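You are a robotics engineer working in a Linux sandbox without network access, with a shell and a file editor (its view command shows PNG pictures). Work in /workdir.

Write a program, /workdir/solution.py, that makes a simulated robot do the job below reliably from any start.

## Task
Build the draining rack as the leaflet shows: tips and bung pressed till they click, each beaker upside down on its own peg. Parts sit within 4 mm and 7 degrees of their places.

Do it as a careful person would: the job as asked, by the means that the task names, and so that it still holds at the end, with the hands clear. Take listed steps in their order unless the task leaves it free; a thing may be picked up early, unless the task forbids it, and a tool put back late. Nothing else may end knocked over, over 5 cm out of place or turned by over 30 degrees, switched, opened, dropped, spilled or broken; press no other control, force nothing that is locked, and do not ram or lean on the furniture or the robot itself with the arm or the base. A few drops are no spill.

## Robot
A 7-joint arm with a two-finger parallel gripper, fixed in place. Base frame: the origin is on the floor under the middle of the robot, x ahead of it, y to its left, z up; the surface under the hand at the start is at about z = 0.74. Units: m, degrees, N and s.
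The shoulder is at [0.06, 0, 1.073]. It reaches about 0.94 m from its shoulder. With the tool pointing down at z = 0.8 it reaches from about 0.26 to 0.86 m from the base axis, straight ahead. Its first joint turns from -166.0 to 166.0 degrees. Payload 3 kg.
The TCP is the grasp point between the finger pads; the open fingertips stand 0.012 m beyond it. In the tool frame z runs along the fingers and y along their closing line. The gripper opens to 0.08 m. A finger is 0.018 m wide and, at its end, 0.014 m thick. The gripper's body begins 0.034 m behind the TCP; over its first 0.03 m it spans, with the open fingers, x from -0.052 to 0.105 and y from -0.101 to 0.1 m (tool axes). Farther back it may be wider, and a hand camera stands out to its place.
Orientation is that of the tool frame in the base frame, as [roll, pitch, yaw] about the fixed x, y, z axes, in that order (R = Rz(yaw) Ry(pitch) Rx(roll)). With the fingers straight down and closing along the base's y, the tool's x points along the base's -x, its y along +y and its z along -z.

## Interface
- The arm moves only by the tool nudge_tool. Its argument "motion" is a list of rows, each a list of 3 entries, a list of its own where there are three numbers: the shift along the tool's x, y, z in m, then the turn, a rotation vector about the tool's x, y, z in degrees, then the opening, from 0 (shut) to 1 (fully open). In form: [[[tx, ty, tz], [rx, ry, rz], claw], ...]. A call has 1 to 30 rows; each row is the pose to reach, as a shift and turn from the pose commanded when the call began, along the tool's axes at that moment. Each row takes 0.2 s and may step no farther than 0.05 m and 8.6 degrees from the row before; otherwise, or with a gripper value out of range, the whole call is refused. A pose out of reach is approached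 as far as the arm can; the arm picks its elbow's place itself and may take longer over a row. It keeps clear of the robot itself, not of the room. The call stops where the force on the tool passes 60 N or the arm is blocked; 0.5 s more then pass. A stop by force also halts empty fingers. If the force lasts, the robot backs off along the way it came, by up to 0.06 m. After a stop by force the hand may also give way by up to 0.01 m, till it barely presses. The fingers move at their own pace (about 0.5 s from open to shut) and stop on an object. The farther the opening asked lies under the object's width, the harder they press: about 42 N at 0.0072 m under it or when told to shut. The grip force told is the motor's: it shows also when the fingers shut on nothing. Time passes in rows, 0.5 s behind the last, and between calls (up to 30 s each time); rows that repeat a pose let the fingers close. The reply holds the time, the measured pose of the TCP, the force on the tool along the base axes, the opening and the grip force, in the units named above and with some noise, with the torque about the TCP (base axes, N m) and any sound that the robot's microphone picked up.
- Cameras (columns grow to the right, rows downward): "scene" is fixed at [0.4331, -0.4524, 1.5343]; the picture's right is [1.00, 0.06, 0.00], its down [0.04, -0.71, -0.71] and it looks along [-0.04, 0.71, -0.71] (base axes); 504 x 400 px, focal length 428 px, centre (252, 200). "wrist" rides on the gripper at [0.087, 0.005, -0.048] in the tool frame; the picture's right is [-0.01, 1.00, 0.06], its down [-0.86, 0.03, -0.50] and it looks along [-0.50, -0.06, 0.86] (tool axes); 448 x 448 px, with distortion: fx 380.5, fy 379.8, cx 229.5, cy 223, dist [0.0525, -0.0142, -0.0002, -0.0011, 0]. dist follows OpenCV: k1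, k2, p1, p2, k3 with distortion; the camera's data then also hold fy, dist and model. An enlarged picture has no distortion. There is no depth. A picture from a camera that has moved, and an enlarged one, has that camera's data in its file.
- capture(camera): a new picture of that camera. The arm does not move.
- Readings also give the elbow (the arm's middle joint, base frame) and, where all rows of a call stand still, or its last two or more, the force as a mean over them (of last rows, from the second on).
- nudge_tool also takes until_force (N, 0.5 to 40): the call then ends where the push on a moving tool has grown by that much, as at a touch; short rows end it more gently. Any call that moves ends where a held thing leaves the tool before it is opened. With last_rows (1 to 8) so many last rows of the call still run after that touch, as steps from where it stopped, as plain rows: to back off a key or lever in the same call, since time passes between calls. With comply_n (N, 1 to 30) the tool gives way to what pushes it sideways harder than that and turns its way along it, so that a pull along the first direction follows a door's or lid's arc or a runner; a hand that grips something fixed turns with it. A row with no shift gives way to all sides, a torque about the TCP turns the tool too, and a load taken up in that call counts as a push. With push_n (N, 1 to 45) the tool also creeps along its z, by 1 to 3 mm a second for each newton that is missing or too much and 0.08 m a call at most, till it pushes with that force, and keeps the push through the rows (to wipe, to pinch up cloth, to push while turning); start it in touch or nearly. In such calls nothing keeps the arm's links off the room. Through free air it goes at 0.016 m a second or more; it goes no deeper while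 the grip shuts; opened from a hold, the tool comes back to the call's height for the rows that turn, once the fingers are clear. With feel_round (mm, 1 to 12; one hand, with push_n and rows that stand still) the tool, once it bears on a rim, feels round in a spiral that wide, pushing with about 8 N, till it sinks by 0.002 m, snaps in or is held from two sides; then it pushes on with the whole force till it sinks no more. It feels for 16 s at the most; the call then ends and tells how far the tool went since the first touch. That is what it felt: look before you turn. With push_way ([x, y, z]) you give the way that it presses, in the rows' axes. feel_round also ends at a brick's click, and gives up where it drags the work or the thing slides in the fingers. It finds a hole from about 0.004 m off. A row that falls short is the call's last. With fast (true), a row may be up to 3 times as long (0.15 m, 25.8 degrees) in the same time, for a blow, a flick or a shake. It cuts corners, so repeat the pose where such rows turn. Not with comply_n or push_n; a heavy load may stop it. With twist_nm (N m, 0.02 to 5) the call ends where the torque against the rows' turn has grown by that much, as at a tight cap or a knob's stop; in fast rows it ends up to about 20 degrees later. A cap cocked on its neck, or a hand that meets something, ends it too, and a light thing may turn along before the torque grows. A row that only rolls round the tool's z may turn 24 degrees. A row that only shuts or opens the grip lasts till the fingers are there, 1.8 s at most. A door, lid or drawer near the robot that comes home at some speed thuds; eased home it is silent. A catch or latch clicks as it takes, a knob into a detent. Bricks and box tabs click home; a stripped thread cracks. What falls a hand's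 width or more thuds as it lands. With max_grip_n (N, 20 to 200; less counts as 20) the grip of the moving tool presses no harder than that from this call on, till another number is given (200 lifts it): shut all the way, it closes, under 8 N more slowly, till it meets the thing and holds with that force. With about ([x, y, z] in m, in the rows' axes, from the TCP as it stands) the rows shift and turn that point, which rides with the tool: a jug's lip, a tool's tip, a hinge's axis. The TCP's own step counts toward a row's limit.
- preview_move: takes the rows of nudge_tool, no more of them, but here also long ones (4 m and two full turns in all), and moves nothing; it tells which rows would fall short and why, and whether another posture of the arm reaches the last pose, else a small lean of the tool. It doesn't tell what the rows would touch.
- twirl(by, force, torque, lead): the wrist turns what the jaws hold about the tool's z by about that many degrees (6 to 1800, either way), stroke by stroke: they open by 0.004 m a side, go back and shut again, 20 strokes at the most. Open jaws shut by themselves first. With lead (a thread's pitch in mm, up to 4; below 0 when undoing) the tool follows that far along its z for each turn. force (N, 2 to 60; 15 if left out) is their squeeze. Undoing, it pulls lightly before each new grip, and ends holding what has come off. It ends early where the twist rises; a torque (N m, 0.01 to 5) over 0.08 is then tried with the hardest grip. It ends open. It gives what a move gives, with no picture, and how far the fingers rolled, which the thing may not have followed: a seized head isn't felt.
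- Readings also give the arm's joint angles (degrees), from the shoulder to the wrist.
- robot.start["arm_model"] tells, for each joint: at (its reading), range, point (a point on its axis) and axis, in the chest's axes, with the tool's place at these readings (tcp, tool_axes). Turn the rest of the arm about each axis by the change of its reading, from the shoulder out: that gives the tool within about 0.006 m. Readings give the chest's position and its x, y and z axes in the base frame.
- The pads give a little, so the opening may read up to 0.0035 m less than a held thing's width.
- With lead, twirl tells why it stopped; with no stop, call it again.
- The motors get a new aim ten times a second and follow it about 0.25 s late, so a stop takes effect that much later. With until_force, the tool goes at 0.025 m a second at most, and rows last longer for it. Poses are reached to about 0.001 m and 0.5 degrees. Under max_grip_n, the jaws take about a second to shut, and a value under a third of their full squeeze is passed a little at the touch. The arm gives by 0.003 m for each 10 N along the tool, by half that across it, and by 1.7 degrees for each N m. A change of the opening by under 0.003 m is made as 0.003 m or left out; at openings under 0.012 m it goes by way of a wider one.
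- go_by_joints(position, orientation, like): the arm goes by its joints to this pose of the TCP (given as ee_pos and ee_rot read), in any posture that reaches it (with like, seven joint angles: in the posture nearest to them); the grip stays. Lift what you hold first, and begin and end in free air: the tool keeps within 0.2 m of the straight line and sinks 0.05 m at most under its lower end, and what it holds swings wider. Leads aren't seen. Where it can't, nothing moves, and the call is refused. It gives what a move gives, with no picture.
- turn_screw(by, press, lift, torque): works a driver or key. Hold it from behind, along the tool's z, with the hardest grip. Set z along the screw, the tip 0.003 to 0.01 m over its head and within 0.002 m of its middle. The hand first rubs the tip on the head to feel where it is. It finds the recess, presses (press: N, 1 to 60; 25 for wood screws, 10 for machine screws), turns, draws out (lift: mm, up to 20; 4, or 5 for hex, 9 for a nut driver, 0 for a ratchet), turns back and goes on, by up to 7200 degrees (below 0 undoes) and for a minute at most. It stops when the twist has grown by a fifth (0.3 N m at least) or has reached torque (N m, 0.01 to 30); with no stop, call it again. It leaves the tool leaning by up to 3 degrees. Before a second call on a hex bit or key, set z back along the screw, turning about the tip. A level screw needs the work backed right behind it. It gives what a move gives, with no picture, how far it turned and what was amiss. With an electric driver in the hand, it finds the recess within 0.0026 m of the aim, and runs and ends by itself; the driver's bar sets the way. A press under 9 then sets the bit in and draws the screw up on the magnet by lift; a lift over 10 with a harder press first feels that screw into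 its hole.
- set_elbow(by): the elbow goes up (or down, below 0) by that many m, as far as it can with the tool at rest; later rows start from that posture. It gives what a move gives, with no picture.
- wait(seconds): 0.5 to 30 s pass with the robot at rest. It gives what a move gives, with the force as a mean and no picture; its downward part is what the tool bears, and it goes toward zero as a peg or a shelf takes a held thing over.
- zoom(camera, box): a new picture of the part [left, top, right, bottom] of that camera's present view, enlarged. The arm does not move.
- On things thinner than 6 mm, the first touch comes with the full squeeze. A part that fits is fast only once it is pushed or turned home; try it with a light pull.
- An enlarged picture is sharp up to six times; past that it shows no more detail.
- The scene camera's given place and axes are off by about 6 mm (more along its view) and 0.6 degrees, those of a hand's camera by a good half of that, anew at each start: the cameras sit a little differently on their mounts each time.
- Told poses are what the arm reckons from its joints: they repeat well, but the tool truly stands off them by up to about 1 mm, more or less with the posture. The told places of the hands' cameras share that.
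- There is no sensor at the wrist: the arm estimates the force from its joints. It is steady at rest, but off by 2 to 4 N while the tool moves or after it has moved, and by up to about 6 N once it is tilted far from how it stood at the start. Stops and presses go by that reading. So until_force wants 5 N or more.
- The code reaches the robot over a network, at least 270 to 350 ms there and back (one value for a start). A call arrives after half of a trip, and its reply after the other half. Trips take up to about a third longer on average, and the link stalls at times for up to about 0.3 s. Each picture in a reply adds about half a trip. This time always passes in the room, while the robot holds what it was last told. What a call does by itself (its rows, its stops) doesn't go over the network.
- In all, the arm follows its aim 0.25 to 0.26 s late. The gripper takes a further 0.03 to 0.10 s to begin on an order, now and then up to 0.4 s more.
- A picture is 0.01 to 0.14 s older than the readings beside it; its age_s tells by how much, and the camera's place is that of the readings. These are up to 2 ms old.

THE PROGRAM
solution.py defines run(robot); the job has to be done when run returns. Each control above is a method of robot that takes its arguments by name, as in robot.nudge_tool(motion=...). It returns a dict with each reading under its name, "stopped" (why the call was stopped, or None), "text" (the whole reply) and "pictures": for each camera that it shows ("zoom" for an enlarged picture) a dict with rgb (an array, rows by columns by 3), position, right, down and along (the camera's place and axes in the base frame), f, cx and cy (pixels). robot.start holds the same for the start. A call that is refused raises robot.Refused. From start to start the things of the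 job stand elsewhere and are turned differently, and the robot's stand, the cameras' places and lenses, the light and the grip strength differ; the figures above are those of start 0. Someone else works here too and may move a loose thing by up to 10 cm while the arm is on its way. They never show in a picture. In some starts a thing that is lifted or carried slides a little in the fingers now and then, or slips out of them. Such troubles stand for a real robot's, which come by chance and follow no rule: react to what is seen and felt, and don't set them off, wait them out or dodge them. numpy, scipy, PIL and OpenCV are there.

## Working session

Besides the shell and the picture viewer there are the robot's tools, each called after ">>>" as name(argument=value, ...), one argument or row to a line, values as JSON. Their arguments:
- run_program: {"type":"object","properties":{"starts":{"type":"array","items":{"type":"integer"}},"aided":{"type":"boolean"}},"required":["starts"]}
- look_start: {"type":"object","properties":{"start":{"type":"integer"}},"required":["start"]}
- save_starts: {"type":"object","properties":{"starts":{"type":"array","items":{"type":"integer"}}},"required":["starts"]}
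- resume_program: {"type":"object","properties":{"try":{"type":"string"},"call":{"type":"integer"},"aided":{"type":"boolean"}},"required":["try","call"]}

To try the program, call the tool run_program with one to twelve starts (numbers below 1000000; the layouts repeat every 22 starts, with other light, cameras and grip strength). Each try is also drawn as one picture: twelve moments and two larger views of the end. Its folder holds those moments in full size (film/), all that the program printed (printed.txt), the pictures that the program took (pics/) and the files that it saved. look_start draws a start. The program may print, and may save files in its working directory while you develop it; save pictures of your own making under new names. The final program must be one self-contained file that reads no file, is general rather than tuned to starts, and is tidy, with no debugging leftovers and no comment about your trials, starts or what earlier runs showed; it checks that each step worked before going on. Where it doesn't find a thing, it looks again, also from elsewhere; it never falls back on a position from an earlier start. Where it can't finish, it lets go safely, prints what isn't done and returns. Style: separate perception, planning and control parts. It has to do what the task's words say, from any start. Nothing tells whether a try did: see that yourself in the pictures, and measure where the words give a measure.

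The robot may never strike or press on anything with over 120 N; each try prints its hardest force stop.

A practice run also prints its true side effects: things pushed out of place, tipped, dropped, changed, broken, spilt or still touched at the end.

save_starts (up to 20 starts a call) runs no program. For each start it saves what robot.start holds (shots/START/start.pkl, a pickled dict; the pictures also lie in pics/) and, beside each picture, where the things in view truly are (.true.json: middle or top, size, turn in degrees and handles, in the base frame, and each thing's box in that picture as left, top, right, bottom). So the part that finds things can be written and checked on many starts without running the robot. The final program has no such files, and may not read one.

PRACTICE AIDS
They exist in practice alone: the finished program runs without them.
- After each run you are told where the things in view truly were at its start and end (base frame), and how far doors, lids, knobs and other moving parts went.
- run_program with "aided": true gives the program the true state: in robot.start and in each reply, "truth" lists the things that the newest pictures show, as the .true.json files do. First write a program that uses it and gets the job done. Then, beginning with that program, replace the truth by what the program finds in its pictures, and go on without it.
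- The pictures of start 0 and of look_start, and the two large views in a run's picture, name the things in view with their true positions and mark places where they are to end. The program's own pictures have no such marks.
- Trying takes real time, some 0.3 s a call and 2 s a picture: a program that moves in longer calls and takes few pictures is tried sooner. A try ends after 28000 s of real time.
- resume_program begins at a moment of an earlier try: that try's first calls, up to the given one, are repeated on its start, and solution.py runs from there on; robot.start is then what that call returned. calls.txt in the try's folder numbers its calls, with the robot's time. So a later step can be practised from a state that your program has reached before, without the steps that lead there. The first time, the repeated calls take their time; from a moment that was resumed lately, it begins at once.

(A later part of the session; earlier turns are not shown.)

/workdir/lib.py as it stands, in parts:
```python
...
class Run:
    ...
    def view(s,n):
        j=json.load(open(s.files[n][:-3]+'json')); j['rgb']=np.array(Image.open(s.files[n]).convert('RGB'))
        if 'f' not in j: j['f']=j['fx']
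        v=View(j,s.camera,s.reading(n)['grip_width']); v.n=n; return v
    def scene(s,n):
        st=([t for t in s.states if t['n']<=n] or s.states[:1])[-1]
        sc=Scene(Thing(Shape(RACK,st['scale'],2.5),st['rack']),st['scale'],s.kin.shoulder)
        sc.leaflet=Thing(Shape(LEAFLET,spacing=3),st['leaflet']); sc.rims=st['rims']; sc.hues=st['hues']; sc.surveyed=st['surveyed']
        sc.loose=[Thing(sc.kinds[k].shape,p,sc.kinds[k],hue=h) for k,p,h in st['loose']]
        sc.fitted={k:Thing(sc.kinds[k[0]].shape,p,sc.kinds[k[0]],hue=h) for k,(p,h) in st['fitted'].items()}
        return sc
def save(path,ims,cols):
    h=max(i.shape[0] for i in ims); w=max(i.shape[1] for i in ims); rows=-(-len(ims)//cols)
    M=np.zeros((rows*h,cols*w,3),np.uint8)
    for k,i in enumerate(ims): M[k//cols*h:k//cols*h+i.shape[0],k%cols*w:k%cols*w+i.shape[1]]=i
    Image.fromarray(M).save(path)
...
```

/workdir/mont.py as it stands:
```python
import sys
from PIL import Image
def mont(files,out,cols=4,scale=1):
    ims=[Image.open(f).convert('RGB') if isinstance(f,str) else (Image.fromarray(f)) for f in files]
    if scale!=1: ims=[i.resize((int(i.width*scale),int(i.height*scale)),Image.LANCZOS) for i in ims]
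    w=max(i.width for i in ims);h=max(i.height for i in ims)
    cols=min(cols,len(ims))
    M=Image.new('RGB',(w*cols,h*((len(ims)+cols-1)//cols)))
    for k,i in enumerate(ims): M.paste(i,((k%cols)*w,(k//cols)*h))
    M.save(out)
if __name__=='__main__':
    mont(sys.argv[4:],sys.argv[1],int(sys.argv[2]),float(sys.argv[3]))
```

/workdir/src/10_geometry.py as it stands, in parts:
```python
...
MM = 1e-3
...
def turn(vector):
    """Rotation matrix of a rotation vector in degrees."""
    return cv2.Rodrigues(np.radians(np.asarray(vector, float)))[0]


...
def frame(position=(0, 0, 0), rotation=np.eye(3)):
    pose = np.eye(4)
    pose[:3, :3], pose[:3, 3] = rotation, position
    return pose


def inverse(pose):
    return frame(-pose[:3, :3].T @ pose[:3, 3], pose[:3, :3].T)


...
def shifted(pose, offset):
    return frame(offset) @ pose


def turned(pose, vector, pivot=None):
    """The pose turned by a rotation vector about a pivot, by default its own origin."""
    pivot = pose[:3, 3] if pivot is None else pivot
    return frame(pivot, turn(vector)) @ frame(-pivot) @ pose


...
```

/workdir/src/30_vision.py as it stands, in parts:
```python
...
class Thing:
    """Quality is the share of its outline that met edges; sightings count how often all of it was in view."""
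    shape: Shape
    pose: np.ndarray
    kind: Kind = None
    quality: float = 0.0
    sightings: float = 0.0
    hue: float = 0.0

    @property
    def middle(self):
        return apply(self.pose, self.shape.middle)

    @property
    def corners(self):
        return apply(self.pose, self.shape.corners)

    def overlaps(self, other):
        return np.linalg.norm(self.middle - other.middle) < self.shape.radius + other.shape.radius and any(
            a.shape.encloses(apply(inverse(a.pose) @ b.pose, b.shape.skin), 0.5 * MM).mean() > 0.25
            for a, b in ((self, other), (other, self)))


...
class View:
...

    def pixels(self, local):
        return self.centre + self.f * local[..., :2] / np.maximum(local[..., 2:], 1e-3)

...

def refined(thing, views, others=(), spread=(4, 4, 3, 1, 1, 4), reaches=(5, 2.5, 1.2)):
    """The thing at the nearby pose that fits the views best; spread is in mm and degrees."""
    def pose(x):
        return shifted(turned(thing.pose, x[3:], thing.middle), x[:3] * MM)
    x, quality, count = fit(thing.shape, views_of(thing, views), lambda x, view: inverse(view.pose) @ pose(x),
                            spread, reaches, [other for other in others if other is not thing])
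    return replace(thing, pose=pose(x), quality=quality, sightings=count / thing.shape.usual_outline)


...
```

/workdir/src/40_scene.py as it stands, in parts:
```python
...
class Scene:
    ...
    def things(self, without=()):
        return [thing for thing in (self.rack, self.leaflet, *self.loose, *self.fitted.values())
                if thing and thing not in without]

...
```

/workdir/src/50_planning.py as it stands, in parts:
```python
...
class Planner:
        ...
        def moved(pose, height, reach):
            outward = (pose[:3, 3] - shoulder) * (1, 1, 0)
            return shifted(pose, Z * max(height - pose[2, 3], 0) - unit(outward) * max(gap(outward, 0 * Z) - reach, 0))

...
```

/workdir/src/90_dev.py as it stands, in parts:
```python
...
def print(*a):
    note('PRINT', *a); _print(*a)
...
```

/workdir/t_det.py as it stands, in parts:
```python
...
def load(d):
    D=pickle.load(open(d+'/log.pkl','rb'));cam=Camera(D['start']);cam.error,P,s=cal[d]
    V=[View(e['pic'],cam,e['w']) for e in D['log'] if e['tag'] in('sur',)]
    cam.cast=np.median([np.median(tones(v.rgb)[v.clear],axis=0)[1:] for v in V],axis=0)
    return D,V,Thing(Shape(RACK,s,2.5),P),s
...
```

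View /tmp/s.png

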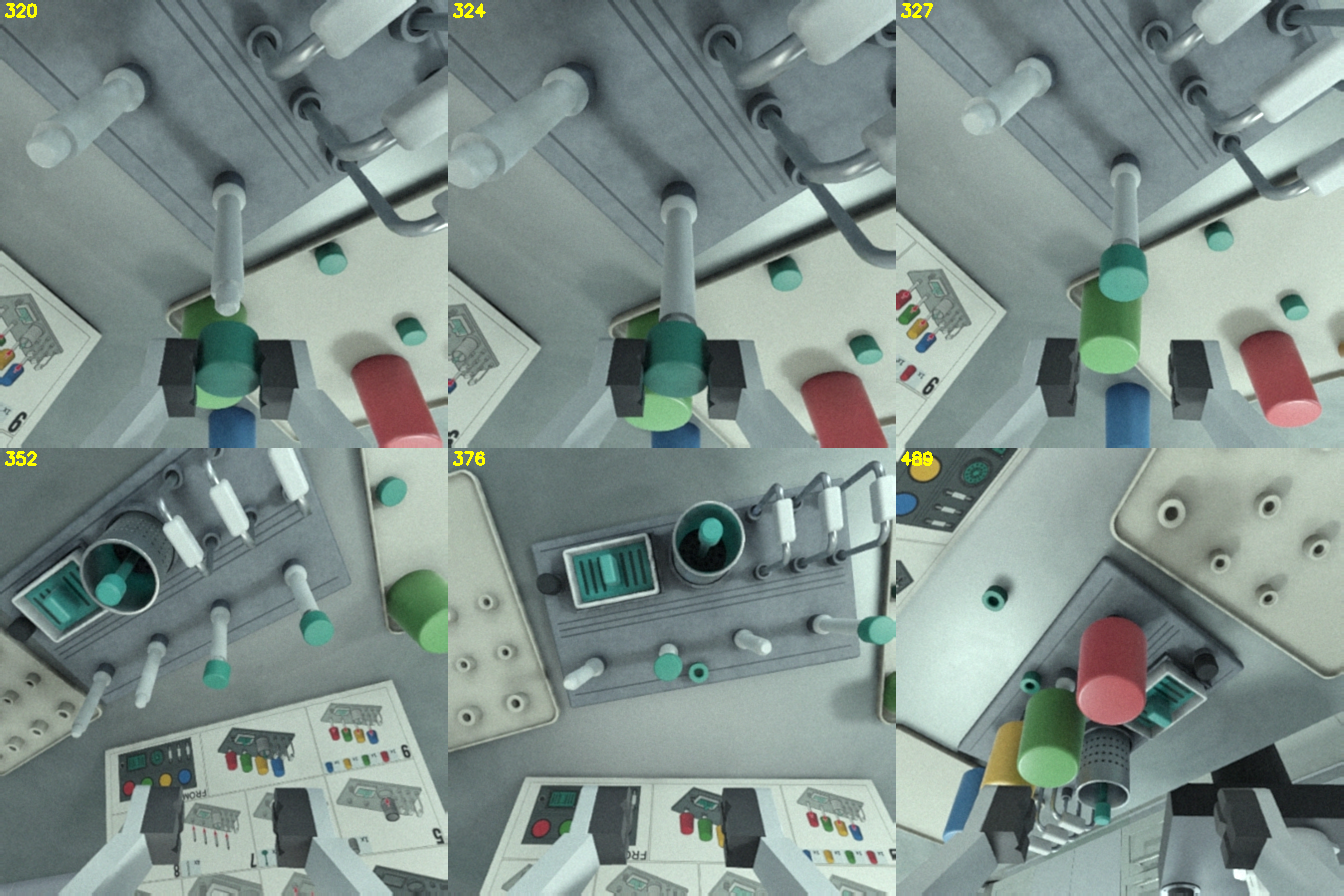

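```bash
cd /workdir && cat > solution.py <<'E'
import numpy as np
np.set_printoptions(precision=1,suppress=True)
def show(t,r):
    std = ('time_s', 'ee_', 'force:', 'wrist_t', 'grip_w', 'finger_f', 'joint a', 'elbow', 'chest','joints allow')
    print(t,r['time_s'],np.array(r['ee_pos'])*1000,r['force'],r['grip_width'],*[l for l in r['text'].split('\n') if not l.startswith(std)])
def run(robot):
    show('start',robot.start); print(list(robot.start))
    still=[[0,0,0],[0,0,0],0]
    for f in (12,18,25,32,40,45):
        show(f,robot.nudge_tool(motion=[still]*6,push_n=f))
    show('wait',robot.wait(seconds=0.5))
    robot.capture(camera='wrist')
E
```

```text
(no output)
```

>>> resume_program(
  try="009_start9",
  call=322,
)

```text
start 9: the program ran to its end; ended at 589 s after 8 calls; force stops 0; side effects: rack tip3 is still touched; picture: runs/010_start9/film.png
truly, at the start (base frame, m): rack base middle [0.417, 0.346, 0.754], turned -39.0 degrees; plate hoop middle [0.58, 0.194, 0.789], turned -34.0 degrees; plate hoop middle [0.622, 0.165, 0.789], turned -34.0 degrees; plate hoop middle [0.665, 0.136, 0.789], turned -34.0 degrees; cup peg middle [0.638, 0.26, 0.794], turned -34.0 degrees; blue beaker middle [0.294, 0.773, 0.772], turned 116.0 degrees; cup peg middle [0.684, 0.206, 0.792], turned -60.0 degrees; yellow beaker middle [0.069, 0.616, 0.777], turned -106.0 degrees; cup peg middle [0.718, 0.195, 0.792], turned 122.0 degrees; green beaker middle [0.343, 0.594, 0.777], turned -81.0 degrees; cup peg middle [0.798, 0.135, 0.792], turned -114.0 degrees; red beaker middle [0.168, 0.642, 0.777], turned 14.0 degrees; chopstick pot middle [0.216, 0.703, 0.783], turned 20.0 degrees; pot insert middle [0.724, 0.083, 0.795], turned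 -93.0 degrees; sponge dish middle [0.568, 0.076, 0.754], turned -136.0 degrees; dish grate middle [0.646, 0.019, 0.76], turned -168.0 degrees
truly, at the end (base frame, m): rack base middle [0.418, 0.346, 0.754], turned -40.0 degrees; plate hoop middle [0.336, 0.357, 0.803], turned -40.0 degrees; plate hoop middle [0.306, 0.379, 0.803], turned -40.0 degrees; plate hoop middle [0.277, 0.404, 0.803], turned -38.0 degrees; cup peg middle [0.356, 0.461, 0.806], turned -3.0 degrees; blue beaker middle [0.294, 0.773, 0.772], turned 116.0 degrees; cup peg middle [0.417, 0.408, 0.806], turned 28.0 degrees; yellow beaker middle [0.069, 0.616, 0.777], turned -106.0 degrees; cup peg middle [0.479, 0.357, 0.806], turned -158.0 degrees; green beaker middle [0.343, 0.594, 0.777], turned -81.0 degrees; cup peg middle [0.541, 0.306, 0.806], turned -83.0 degrees; red beaker middle [0.168, 0.642, 0.777], turned 14.0 degrees; chopstick pot middle [0.38, 0.319, 0.795], turned 22.0 degrees; pot insert middle [0.379, 0.318, 0.811], turned -56.0 degrees; sponge dish middle [0.452, 0.26, 0.766], turned 140.0 degrees; dish grate middle [0.451, 0.26, 0.776], turned -40.0 degrees
start 575.0 [355.6 460.3 871.1] [0.6, 0.9, 4.4] 0.0195 stopped in row 5: the force on the tool changed by as much as was asked; the commanded pose now lies on the row's line, as far along as the tool got
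['stopped', 'text', 'time_s', 'ee_pos', 'ee_rot', 'force', 'wrist_torque', 'grip_width', 'finger_force', 'joint angles', 'elbow', "joints allow a turn about the tool's z of", 'chest position', 'chest axes', 'stopped in row 5', 'pictures', 'arm_model']
12 577.0 [356.1 460.5 869.7] [-0.3, 0.2, 12.2] 0.0195 mean force: [0.17, 0.26, 10.58]
18 579.0 [356.4 461.4 869.1] [0.1, -0.6, 18.4] 0.0195 mean force: [0.07, -0.57, 16.72]
25 581.0 [356.9 461.6 868.1] [-0.9, -0.7, 25.2] 0.0195 mean force: [-0.69, -0.78, 23.97]
32 583.1 [356.7 462.3 867. ] [0.7, -1.8, 31.2] 0.0195 mean force: [0.45, -1.73, 30.55]
40 585.1 [356.9 463.1 862.3] [-2.6, -3.9, 38.6] 0.0199 mean force: [-1.93, -3.53, 35.86] heard: snap
45 587.1 [357.5 463.8 862. ] [-2.2, -2.6, 44.8] 0.0199 mean force: [-2.24, -2.97, 44.1]
wait 588.4 [357.5 463.8 862. ] [-2.2, -2.6, 44.7] 0.0199 mean force: [-2.2, -2.59, 44.68]
```

```bash
cd /workdir && cat > solution.py <<'E'
import numpy as np
np.set_printoptions(precision=1,suppress=True)
def show(t,r):
    std = ('time_s', 'ee_', 'force:', 'wrist_t', 'grip_w', 'finger_f', 'joint a', 'elbow', 'chest','joints allow')
    print(t,r['time_s'],np.array(r['ee_pos'])*1000,r['ee_rot'],r['force'],r['grip_width'],*[l for l in r['text'].split('\n') if not l.startswith(std)], r.get('heard'))
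def run(robot):
    show('start',robot.start)
    robot.capture(camera='wrist')
    for d in (4,3,-8,8,3,3,3,-10):
        show(d,robot.nudge_tool(motion=[[[0,0,d*k/3000],[0,0,0],0] for k in (1,2,3)]))
        robot.capture(camera='wrist')
E
```

```text
(no output)
```

>>> resume_program(
  try="009_start9",
  call=322,
)

```text
start 9: the program ran to its end; ended at 590 s after 17 calls; force stops 0; side effects: rack tip3 is still touched; picture: runs/011_start9/film.png
truly, at the start (base frame, m): rack base middle [0.417, 0.346, 0.754], turned -39.0 degrees; plate hoop middle [0.58, 0.194, 0.789], turned -34.0 degrees; plate hoop middle [0.622, 0.165, 0.789], turned -34.0 degrees; plate hoop middle [0.665, 0.136, 0.789], turned -34.0 degrees; cup peg middle [0.638, 0.26, 0.794], turned -34.0 degrees; blue beaker middle [0.294, 0.773, 0.772], turned 116.0 degrees; cup peg middle [0.684, 0.206, 0.792], turned -60.0 degrees; yellow beaker middle [0.069, 0.616, 0.777], turned -106.0 degrees; cup peg middle [0.718, 0.195, 0.792], turned 122.0 degrees; green beaker middle [0.343, 0.594, 0.777], turned -81.0 degrees; cup peg middle [0.798, 0.135, 0.792], turned -114.0 degrees; red beaker middle [0.168, 0.642, 0.777], turned 14.0 degrees; chopstick pot middle [0.216, 0.703, 0.783], turned 20.0 degrees; pot insert middle [0.724, 0.083, 0.795], turned -93.0 degrees; sponge dish middle [0.568, 0.076, 0.754], turned -136.0 degrees; dish grate middle [0.646, 0.019, 0.76], turned -168.0 degrees
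truly, at the end (base frame, m): rack base middle [0.418, 0.346, 0.754], turned -40.0 degrees; plate hoop middle [0.336, 0.357, 0.803], turned -40.0 degrees; plate hoop middle [0.306, 0.379, 0.803], turned -40.0 degrees; plate hoop middle [0.277, 0.404, 0.803], turned -38.0 degrees; cup peg middle [0.355, 0.459, 0.806], turned -3.0 degrees; blue beaker middle [0.294, 0.773, 0.772], turned 116.0 degrees; cup peg middle [0.417, 0.408, 0.806], turned 28.0 degrees; yellow beaker middle [0.069, 0.616, 0.777], turned -106.0 degrees; cup peg middle [0.479, 0.357, 0.806], turned -158.0 degrees; green beaker middle [0.343, 0.594, 0.777], turned -81.0 degrees; cup peg middle [0.541, 0.306, 0.806], turned -83.0 degrees; red beaker middle [0.168, 0.642, 0.777], turned 14.0 degrees; chopstick pot middle [0.38, 0.319, 0.795], turned 22.0 degrees; pot insert middle [0.379, 0.318, 0.811], turned -56.0 degrees; sponge dish middle [0.452, 0.26, 0.766], turned 140.0 degrees; dish grate middle [0.451, 0.26, 0.776], turned -40.0 degrees
start 575.0 [355.6 460.3 871.1] [179.9, -1.1, -79.6] [0.6, 0.9, 4.4] 0.0195 stopped in row 5: the force on the tool changed by as much as was asked; the commanded pose now lies on the row's line, as far along as the tool got None
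4 576.9 [355.6 460.3 870.1] [-179.9, -0.8, -79.6] [0.0, -1.7, 10.7] 0.0195 None
3 578.8 [355.9 460.8 869.6] [-179.8, -0.8, -79.6] [0.7, -2.9, 14.8] 0.0195 None
-8 580.6 [355.3 459.9 871.5] [180.0, -1.0, -79.7] [1.5, -0.8, 1.3] 0.0195 None
8 582.4 [355.8 461.  869.4] [-179.7, -0.8, -79.6] [1.1, -1.7, 15.5] 0.0195 None
3 584.3 [356.1 461.6 869.2] [-179.6, -0.7, -79.6] [0.6, -2.1, 20.2] 0.0195 None
3 586.1 [356.5 461.9 868. ] [-179.6, -0.7, -79.6] [0.8, -1.5, 23.0] 0.0195 None
3 588.0 [356.4 461.9 867.6] [-179.4, -0.6, -79.6] [0.4, -1.8, 28.2] 0.0195 None
-10 589.8 [355.7 460.3 867.5] [-179.8, -0.8, -79.6] [0.0, -0.7, 8.1] 0.0195 None
```

```bash
cd /workdir && python3 - <<'E'
from lib import *
fs=sorted(glob.glob('runs/011_start9/pics/*wrist.png'))[-9:]; fs=[fs[0],fs[5],fs[7],fs[8]]+sorted(glob.glob('runs/010_start9/pics/*wrist.png'))[-1:]
print(fs)
save('/tmp/s.png',[cv2.resize(np.array(Image.open(f).convert('RGB'))[170:430,170:290],None,fx=2.3,fy=2.3,interpolation=cv2.INTER_CUBIC) for f in fs],5)
E
```

```text
['runs/011_start9/pics/365_wrist.png', 'runs/011_start9/pics/375_wrist.png', 'runs/011_start9/pics/379_wrist.png', 'runs/011_start9/pics/381_wrist.png', 'runs/010_start9/pics/371_wrist.png']
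```

View /tmp/s.png

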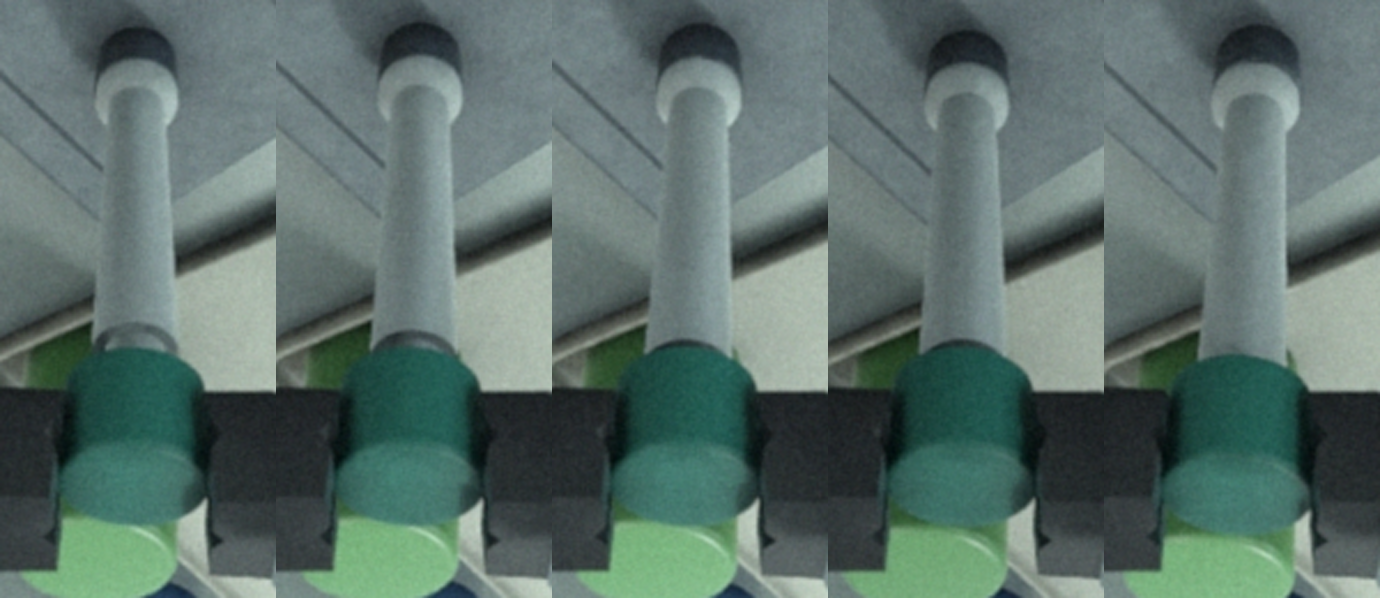

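```bash
cd /workdir && python3 - <<'E'
import re
def sub(p,a,b,n=1):
    s=open(p).read(); assert s.count(a)>=1,(p,a); open(p,'w').write(s.replace(a,b))
# ---- vision
sub('src/30_vision.py','''def refined(thing, views, others=(), spread=(4, 4, 3, 1, 1, 4), reaches=(5, 2.5, 1.2)):
    """The thing at the nearby pose that fits the views best; spread is in mm and degrees."""
    def pose(x):
        return shifted(turned(thing.pose, x[3:], thing.middle), x[:3] * MM)
''','''def refined(thing, views, others=(), spread=(4, 4, 3, 1, 1, 4), reaches=(5, 2.5, 1.2), axes=None):
    """The thing at the nearby pose that fits the views best; spread is in mm along and degrees about the axes."""
    axes = frame(thing.middle) if axes is None else axes

    def pose(x):
        return axes @ frame(x[:3] * MM, turn(x[3:])) @ inverse(axes) @ thing.pose
''')
sub('src/30_vision.py','''    def pixels(self, local):''','''    @property
    def tool(self):
        return self.told @ inverse(self.camera.told)

    def pixels(self, local):''')
sub('src/30_vision.py','''    def overlaps(self, other):''','''    def moved(self, motion):
        return replace(self, pose=motion @ self.pose)

    def overlaps(self, other):''')
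E
cat > t_rack.py <<'E'
from lib import *
import re
for d in sys.argv[1:]:
    r=Run(d)
    ns=[int(l.split()[0]) for l in open(r.d+'/dev.txt') if l.split()[1:2]==['rack']]
    for n in ns:
        sc=r.scene(n); v=r.view(n); t0=time.time()
        a=refined(sc.rack,[v],sc.things(),(1,1,.1,.01,.01,.4),(3,1.5,1)); t1=time.time()
        b=refined(sc.rack,[v],sc.things(),(3,3,1,.01,.01,1),(4,2,1))
        c=refined(sc.rack,[v],sc.things(),(3,3,1,.01,.01,1),(12,7,4,2,1))
        at=inverse(sc.rack.pose)@np.r_[v.tool[:2,3],sc.level,1]
        print(n,*['%s q%.2f |'%(((t.pose-sc.rack.pose)@at)[:3]*1000,t.quality) for t in (a,b,c)],'%.2f'%(t1-t0))
E
python3 t_rack.py 009_start9 009_start0; python3 -c "
import pickle
for c in pickle.load(open('/workdir/runs/009_start9/dev.pkl','rb'))['calls']:
    if 'heard' in c[2]['text']: print({k:v for k,v in c[2].items() if 'heard' in k or 'sound' in k})"
```

```text
54 [ 0.56 -0.17  0.05] q0.55 | [ 0.54 -0.17  0.07] q0.55 | [ 0.54 -0.17  0.07] q0.55 | 0.07
75 [-0.38  0.84 -0.06] q0.71 | [-0.36  0.85 -0.09] q0.71 | [-0.36  0.85 -0.09] q0.71 | 0.05
97 [ 0.43 -1.44 -0.01] q0.79 | [ 0.43 -1.46 -0.03] q0.79 | [ 0.43 -1.46 -0.03] q0.79 | 0.05
119 [ 0.07  0.51 -0.04] q0.64 | [ 0.09  0.53 -0.09] q0.64 | [ 0.09  0.53 -0.09] q0.64 | 0.05
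142 [-0.16  0.03  0.05] q0.60 | [-0.21 -0.01  0.16] q0.61 | [-0.21 -0.01  0.16] q0.61 | 0.05
164 [ 0.02 -0.    0.02] q0.57 | [-0.01 -0.03  0.1 ] q0.57 | [-0.01 -0.03  0.1 ] q0.57 | 0.05
187 [0.46 0.15 0.06] q0.38 | [0.45 0.07 0.22] q0.38 | [0.46 0.06 0.22] q0.38 | 0.05
209 [ 0.35 -0.2   0.  ] q0.51 | [ 0.38 -0.28  0.09] q0.50 | [ 0.38 -0.29  0.1 ] q0.50 | 0.06
230 [-0.47  0.14  0.01] q0.77 | [-0.47  0.13  0.05] q0.77 | [-0.47  0.13  0.05] q0.77 | 0.06
252 [ 0.02 -0.4  -0.06] q0.72 | [-0.03 -0.33 -0.23] q0.72 | [-0.03 -0.34 -0.22] q0.72 | 0.06
275 [ 0.13  0.12 -0.01] q0.75 | [ 0.13  0.12 -0.03] q0.75 | [ 0.13  0.12 -0.03] q0.75 | 0.06
298 [0.01 0.37 0.05] q0.65 | [0.04 0.27 0.31] q0.65 | [0.03 0.27 0.31] q0.65 | 0.05
320 [-0.34 -0.12 -0.01] q0.80 | [-0.36 -0.1  -0.08] q0.80 | [-0.36 -0.1  -0.08] q0.80 | 0.06
343 [0.05 0.03 0.05] q0.76 | [ 0.13 -0.13  0.35] q0.76 | [ 0.13 -0.13  0.35] q0.76 | 0.06
366 [ 0.28 -0.19 -0.01] q0.73 | [ 0.28 -0.18 -0.05] q0.73 | [ 0.28 -0.18 -0.05] q0.73 | 0.06
390 [-0.74  0.5  -0.06] q0.70 | [-0.73  0.44 -0.58] q0.70 | [-0.75  0.45 -0.57] q0.70 | 0.06
412 [0.52 0.05 0.02] q0.80 | [ 0.64 -0.12  0.36] q0.80 | [ 0.64 -0.12  0.36] q0.80 | 0.05
435 [ 0.54 -0.45 -0.03] q0.67 | [ 0.43 -0.31 -0.34] q0.67 | [ 0.43 -0.31 -0.35] q0.67 | 0.06
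458 [-0.1   0.05 -0.02] q0.66 | [-0.1   0.06 -0.11] q0.66 | [-0.1   0.06 -0.11] q0.66 | 0.07
481 [-0.21  0.1   0.  ] q0.53 | [-0.21  0.1   0.01] q0.53 | [-0.21  0.11  0.02] q0.53 | 0.06
56 [0.43 0.32 0.1 ] q0.25 | [ 1.36  1.02 -0.16] q0.23 | [-0.67  3.34 -0.54] q0.20 | 0.05
77 [0.54 0.22 0.07] q0.67 | [0.44 0.27 0.15] q0.67 | [0.44 0.27 0.15] q0.67 | 0.05
99 [-0.07  0.1   0.  ] q0.69 | [-0.07  0.1   0.01] q0.69 | [-0.07  0.1   0.02] q0.69 | 0.05
121 [-0.02  0.09 -0.02] q0.68 | [-0.02  0.1  -0.03] q0.68 | [-0.02  0.1  -0.03] q0.68 | 0.05
143 [0.97 0.16 0.05] q0.65 | [0.94 0.11 0.16] q0.65 | [0.94 0.11 0.16] q0.65 | 0.05
166 [0.91 0.86 0.2 ] q0.60 | [0.67 0.73 0.72] q0.62 | [0.67 0.73 0.72] q0.62 | 0.05
189 [-0.01 -0.47  0.  ] q0.48 | [-0.01 -0.48  0.01] q0.47 | [-0.   -0.48  0.01] q0.47 | 0.05
211 [ 0.03  0.23 -0.13] q0.54 | [ 0.09  0.44 -0.57] q0.55 | [ 0.1   0.45 -0.57] q0.55 | 0.06
234 [ 0.09 -0.36 -0.08] q0.83 | [ 0.04 -0.31 -0.24] q0.84 | [ 0.04 -0.32 -0.24] q0.84 | 0.05
257 [ 1.1  -2.52 -0.  ] q0.80 | [ 1.12 -2.55  0.01] q0.80 | [ 1.12 -2.55  0.01] q0.80 | 0.06
279 [1.45 0.54 0.  ] q0.33 | [-3.08  0.45 -2.26] q0.21 | [ 0.34 -8.97 -0.4 ] q0.87 | 0.06
302 [ 0.47 -0.17 -0.  ] q0.32 | [ 3.01 -3.5   2.03] q0.37 | [-0.67 -9.48 -0.26] q0.81 | 0.06
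324 [ 2.41  0.97 -0.  ] q0.31 | [-2.47 -2.39 -2.12] q0.20 | [ 1.63 -8.84 -0.  ] q0.75 | 0.06
346 [ 0.77  1.46 -0.  ] q0.35 | [ 0.36 -0.57 -1.01] q0.20 | [ 0.79 -9.17 -0.31] q0.74 | 0.06
369 [ 0.76 -0.15  0.01] q0.36 | [ 1.26 -0.69  0.02] q0.36 | [-0.02 -9.94 -0.15] q0.78 | 0.05
392 [-0.32 -0.27  0.  ] q0.30 | [-1.28  0.85 -2.09] q0.16 | [ -0.77 -10.44  -0.15] q0.88 | 0.05
414 [ 2.53  1.1  -0.01] q0.21 | [-1.91 -4.82  0.16] q0.41 | [ 1.44 -8.22 -0.23] q0.65 | 0.07
435 [1.6  1.04 0.  ] q0.31 | [ 1.72 -0.29 -0.16] q0.16 | [ 1.09 -9.04 -0.32] q0.68 | 0.06
459 [ 1.39 -0.38  0.  ] q0.35 | [ 1.1  -0.08  0.17] q0.34 | [ 0.26 -9.77 -0.39] q0.68 | 0.06
481 [ 0.01 -0.5   0.  ] q0.41 | [ 0.03 -0.57  0.16] q0.41 | [ -0.84 -10.38   0.19] q0.72 | 0.05
{'heard': 'snap'}
{'heard': 'thud'}
```

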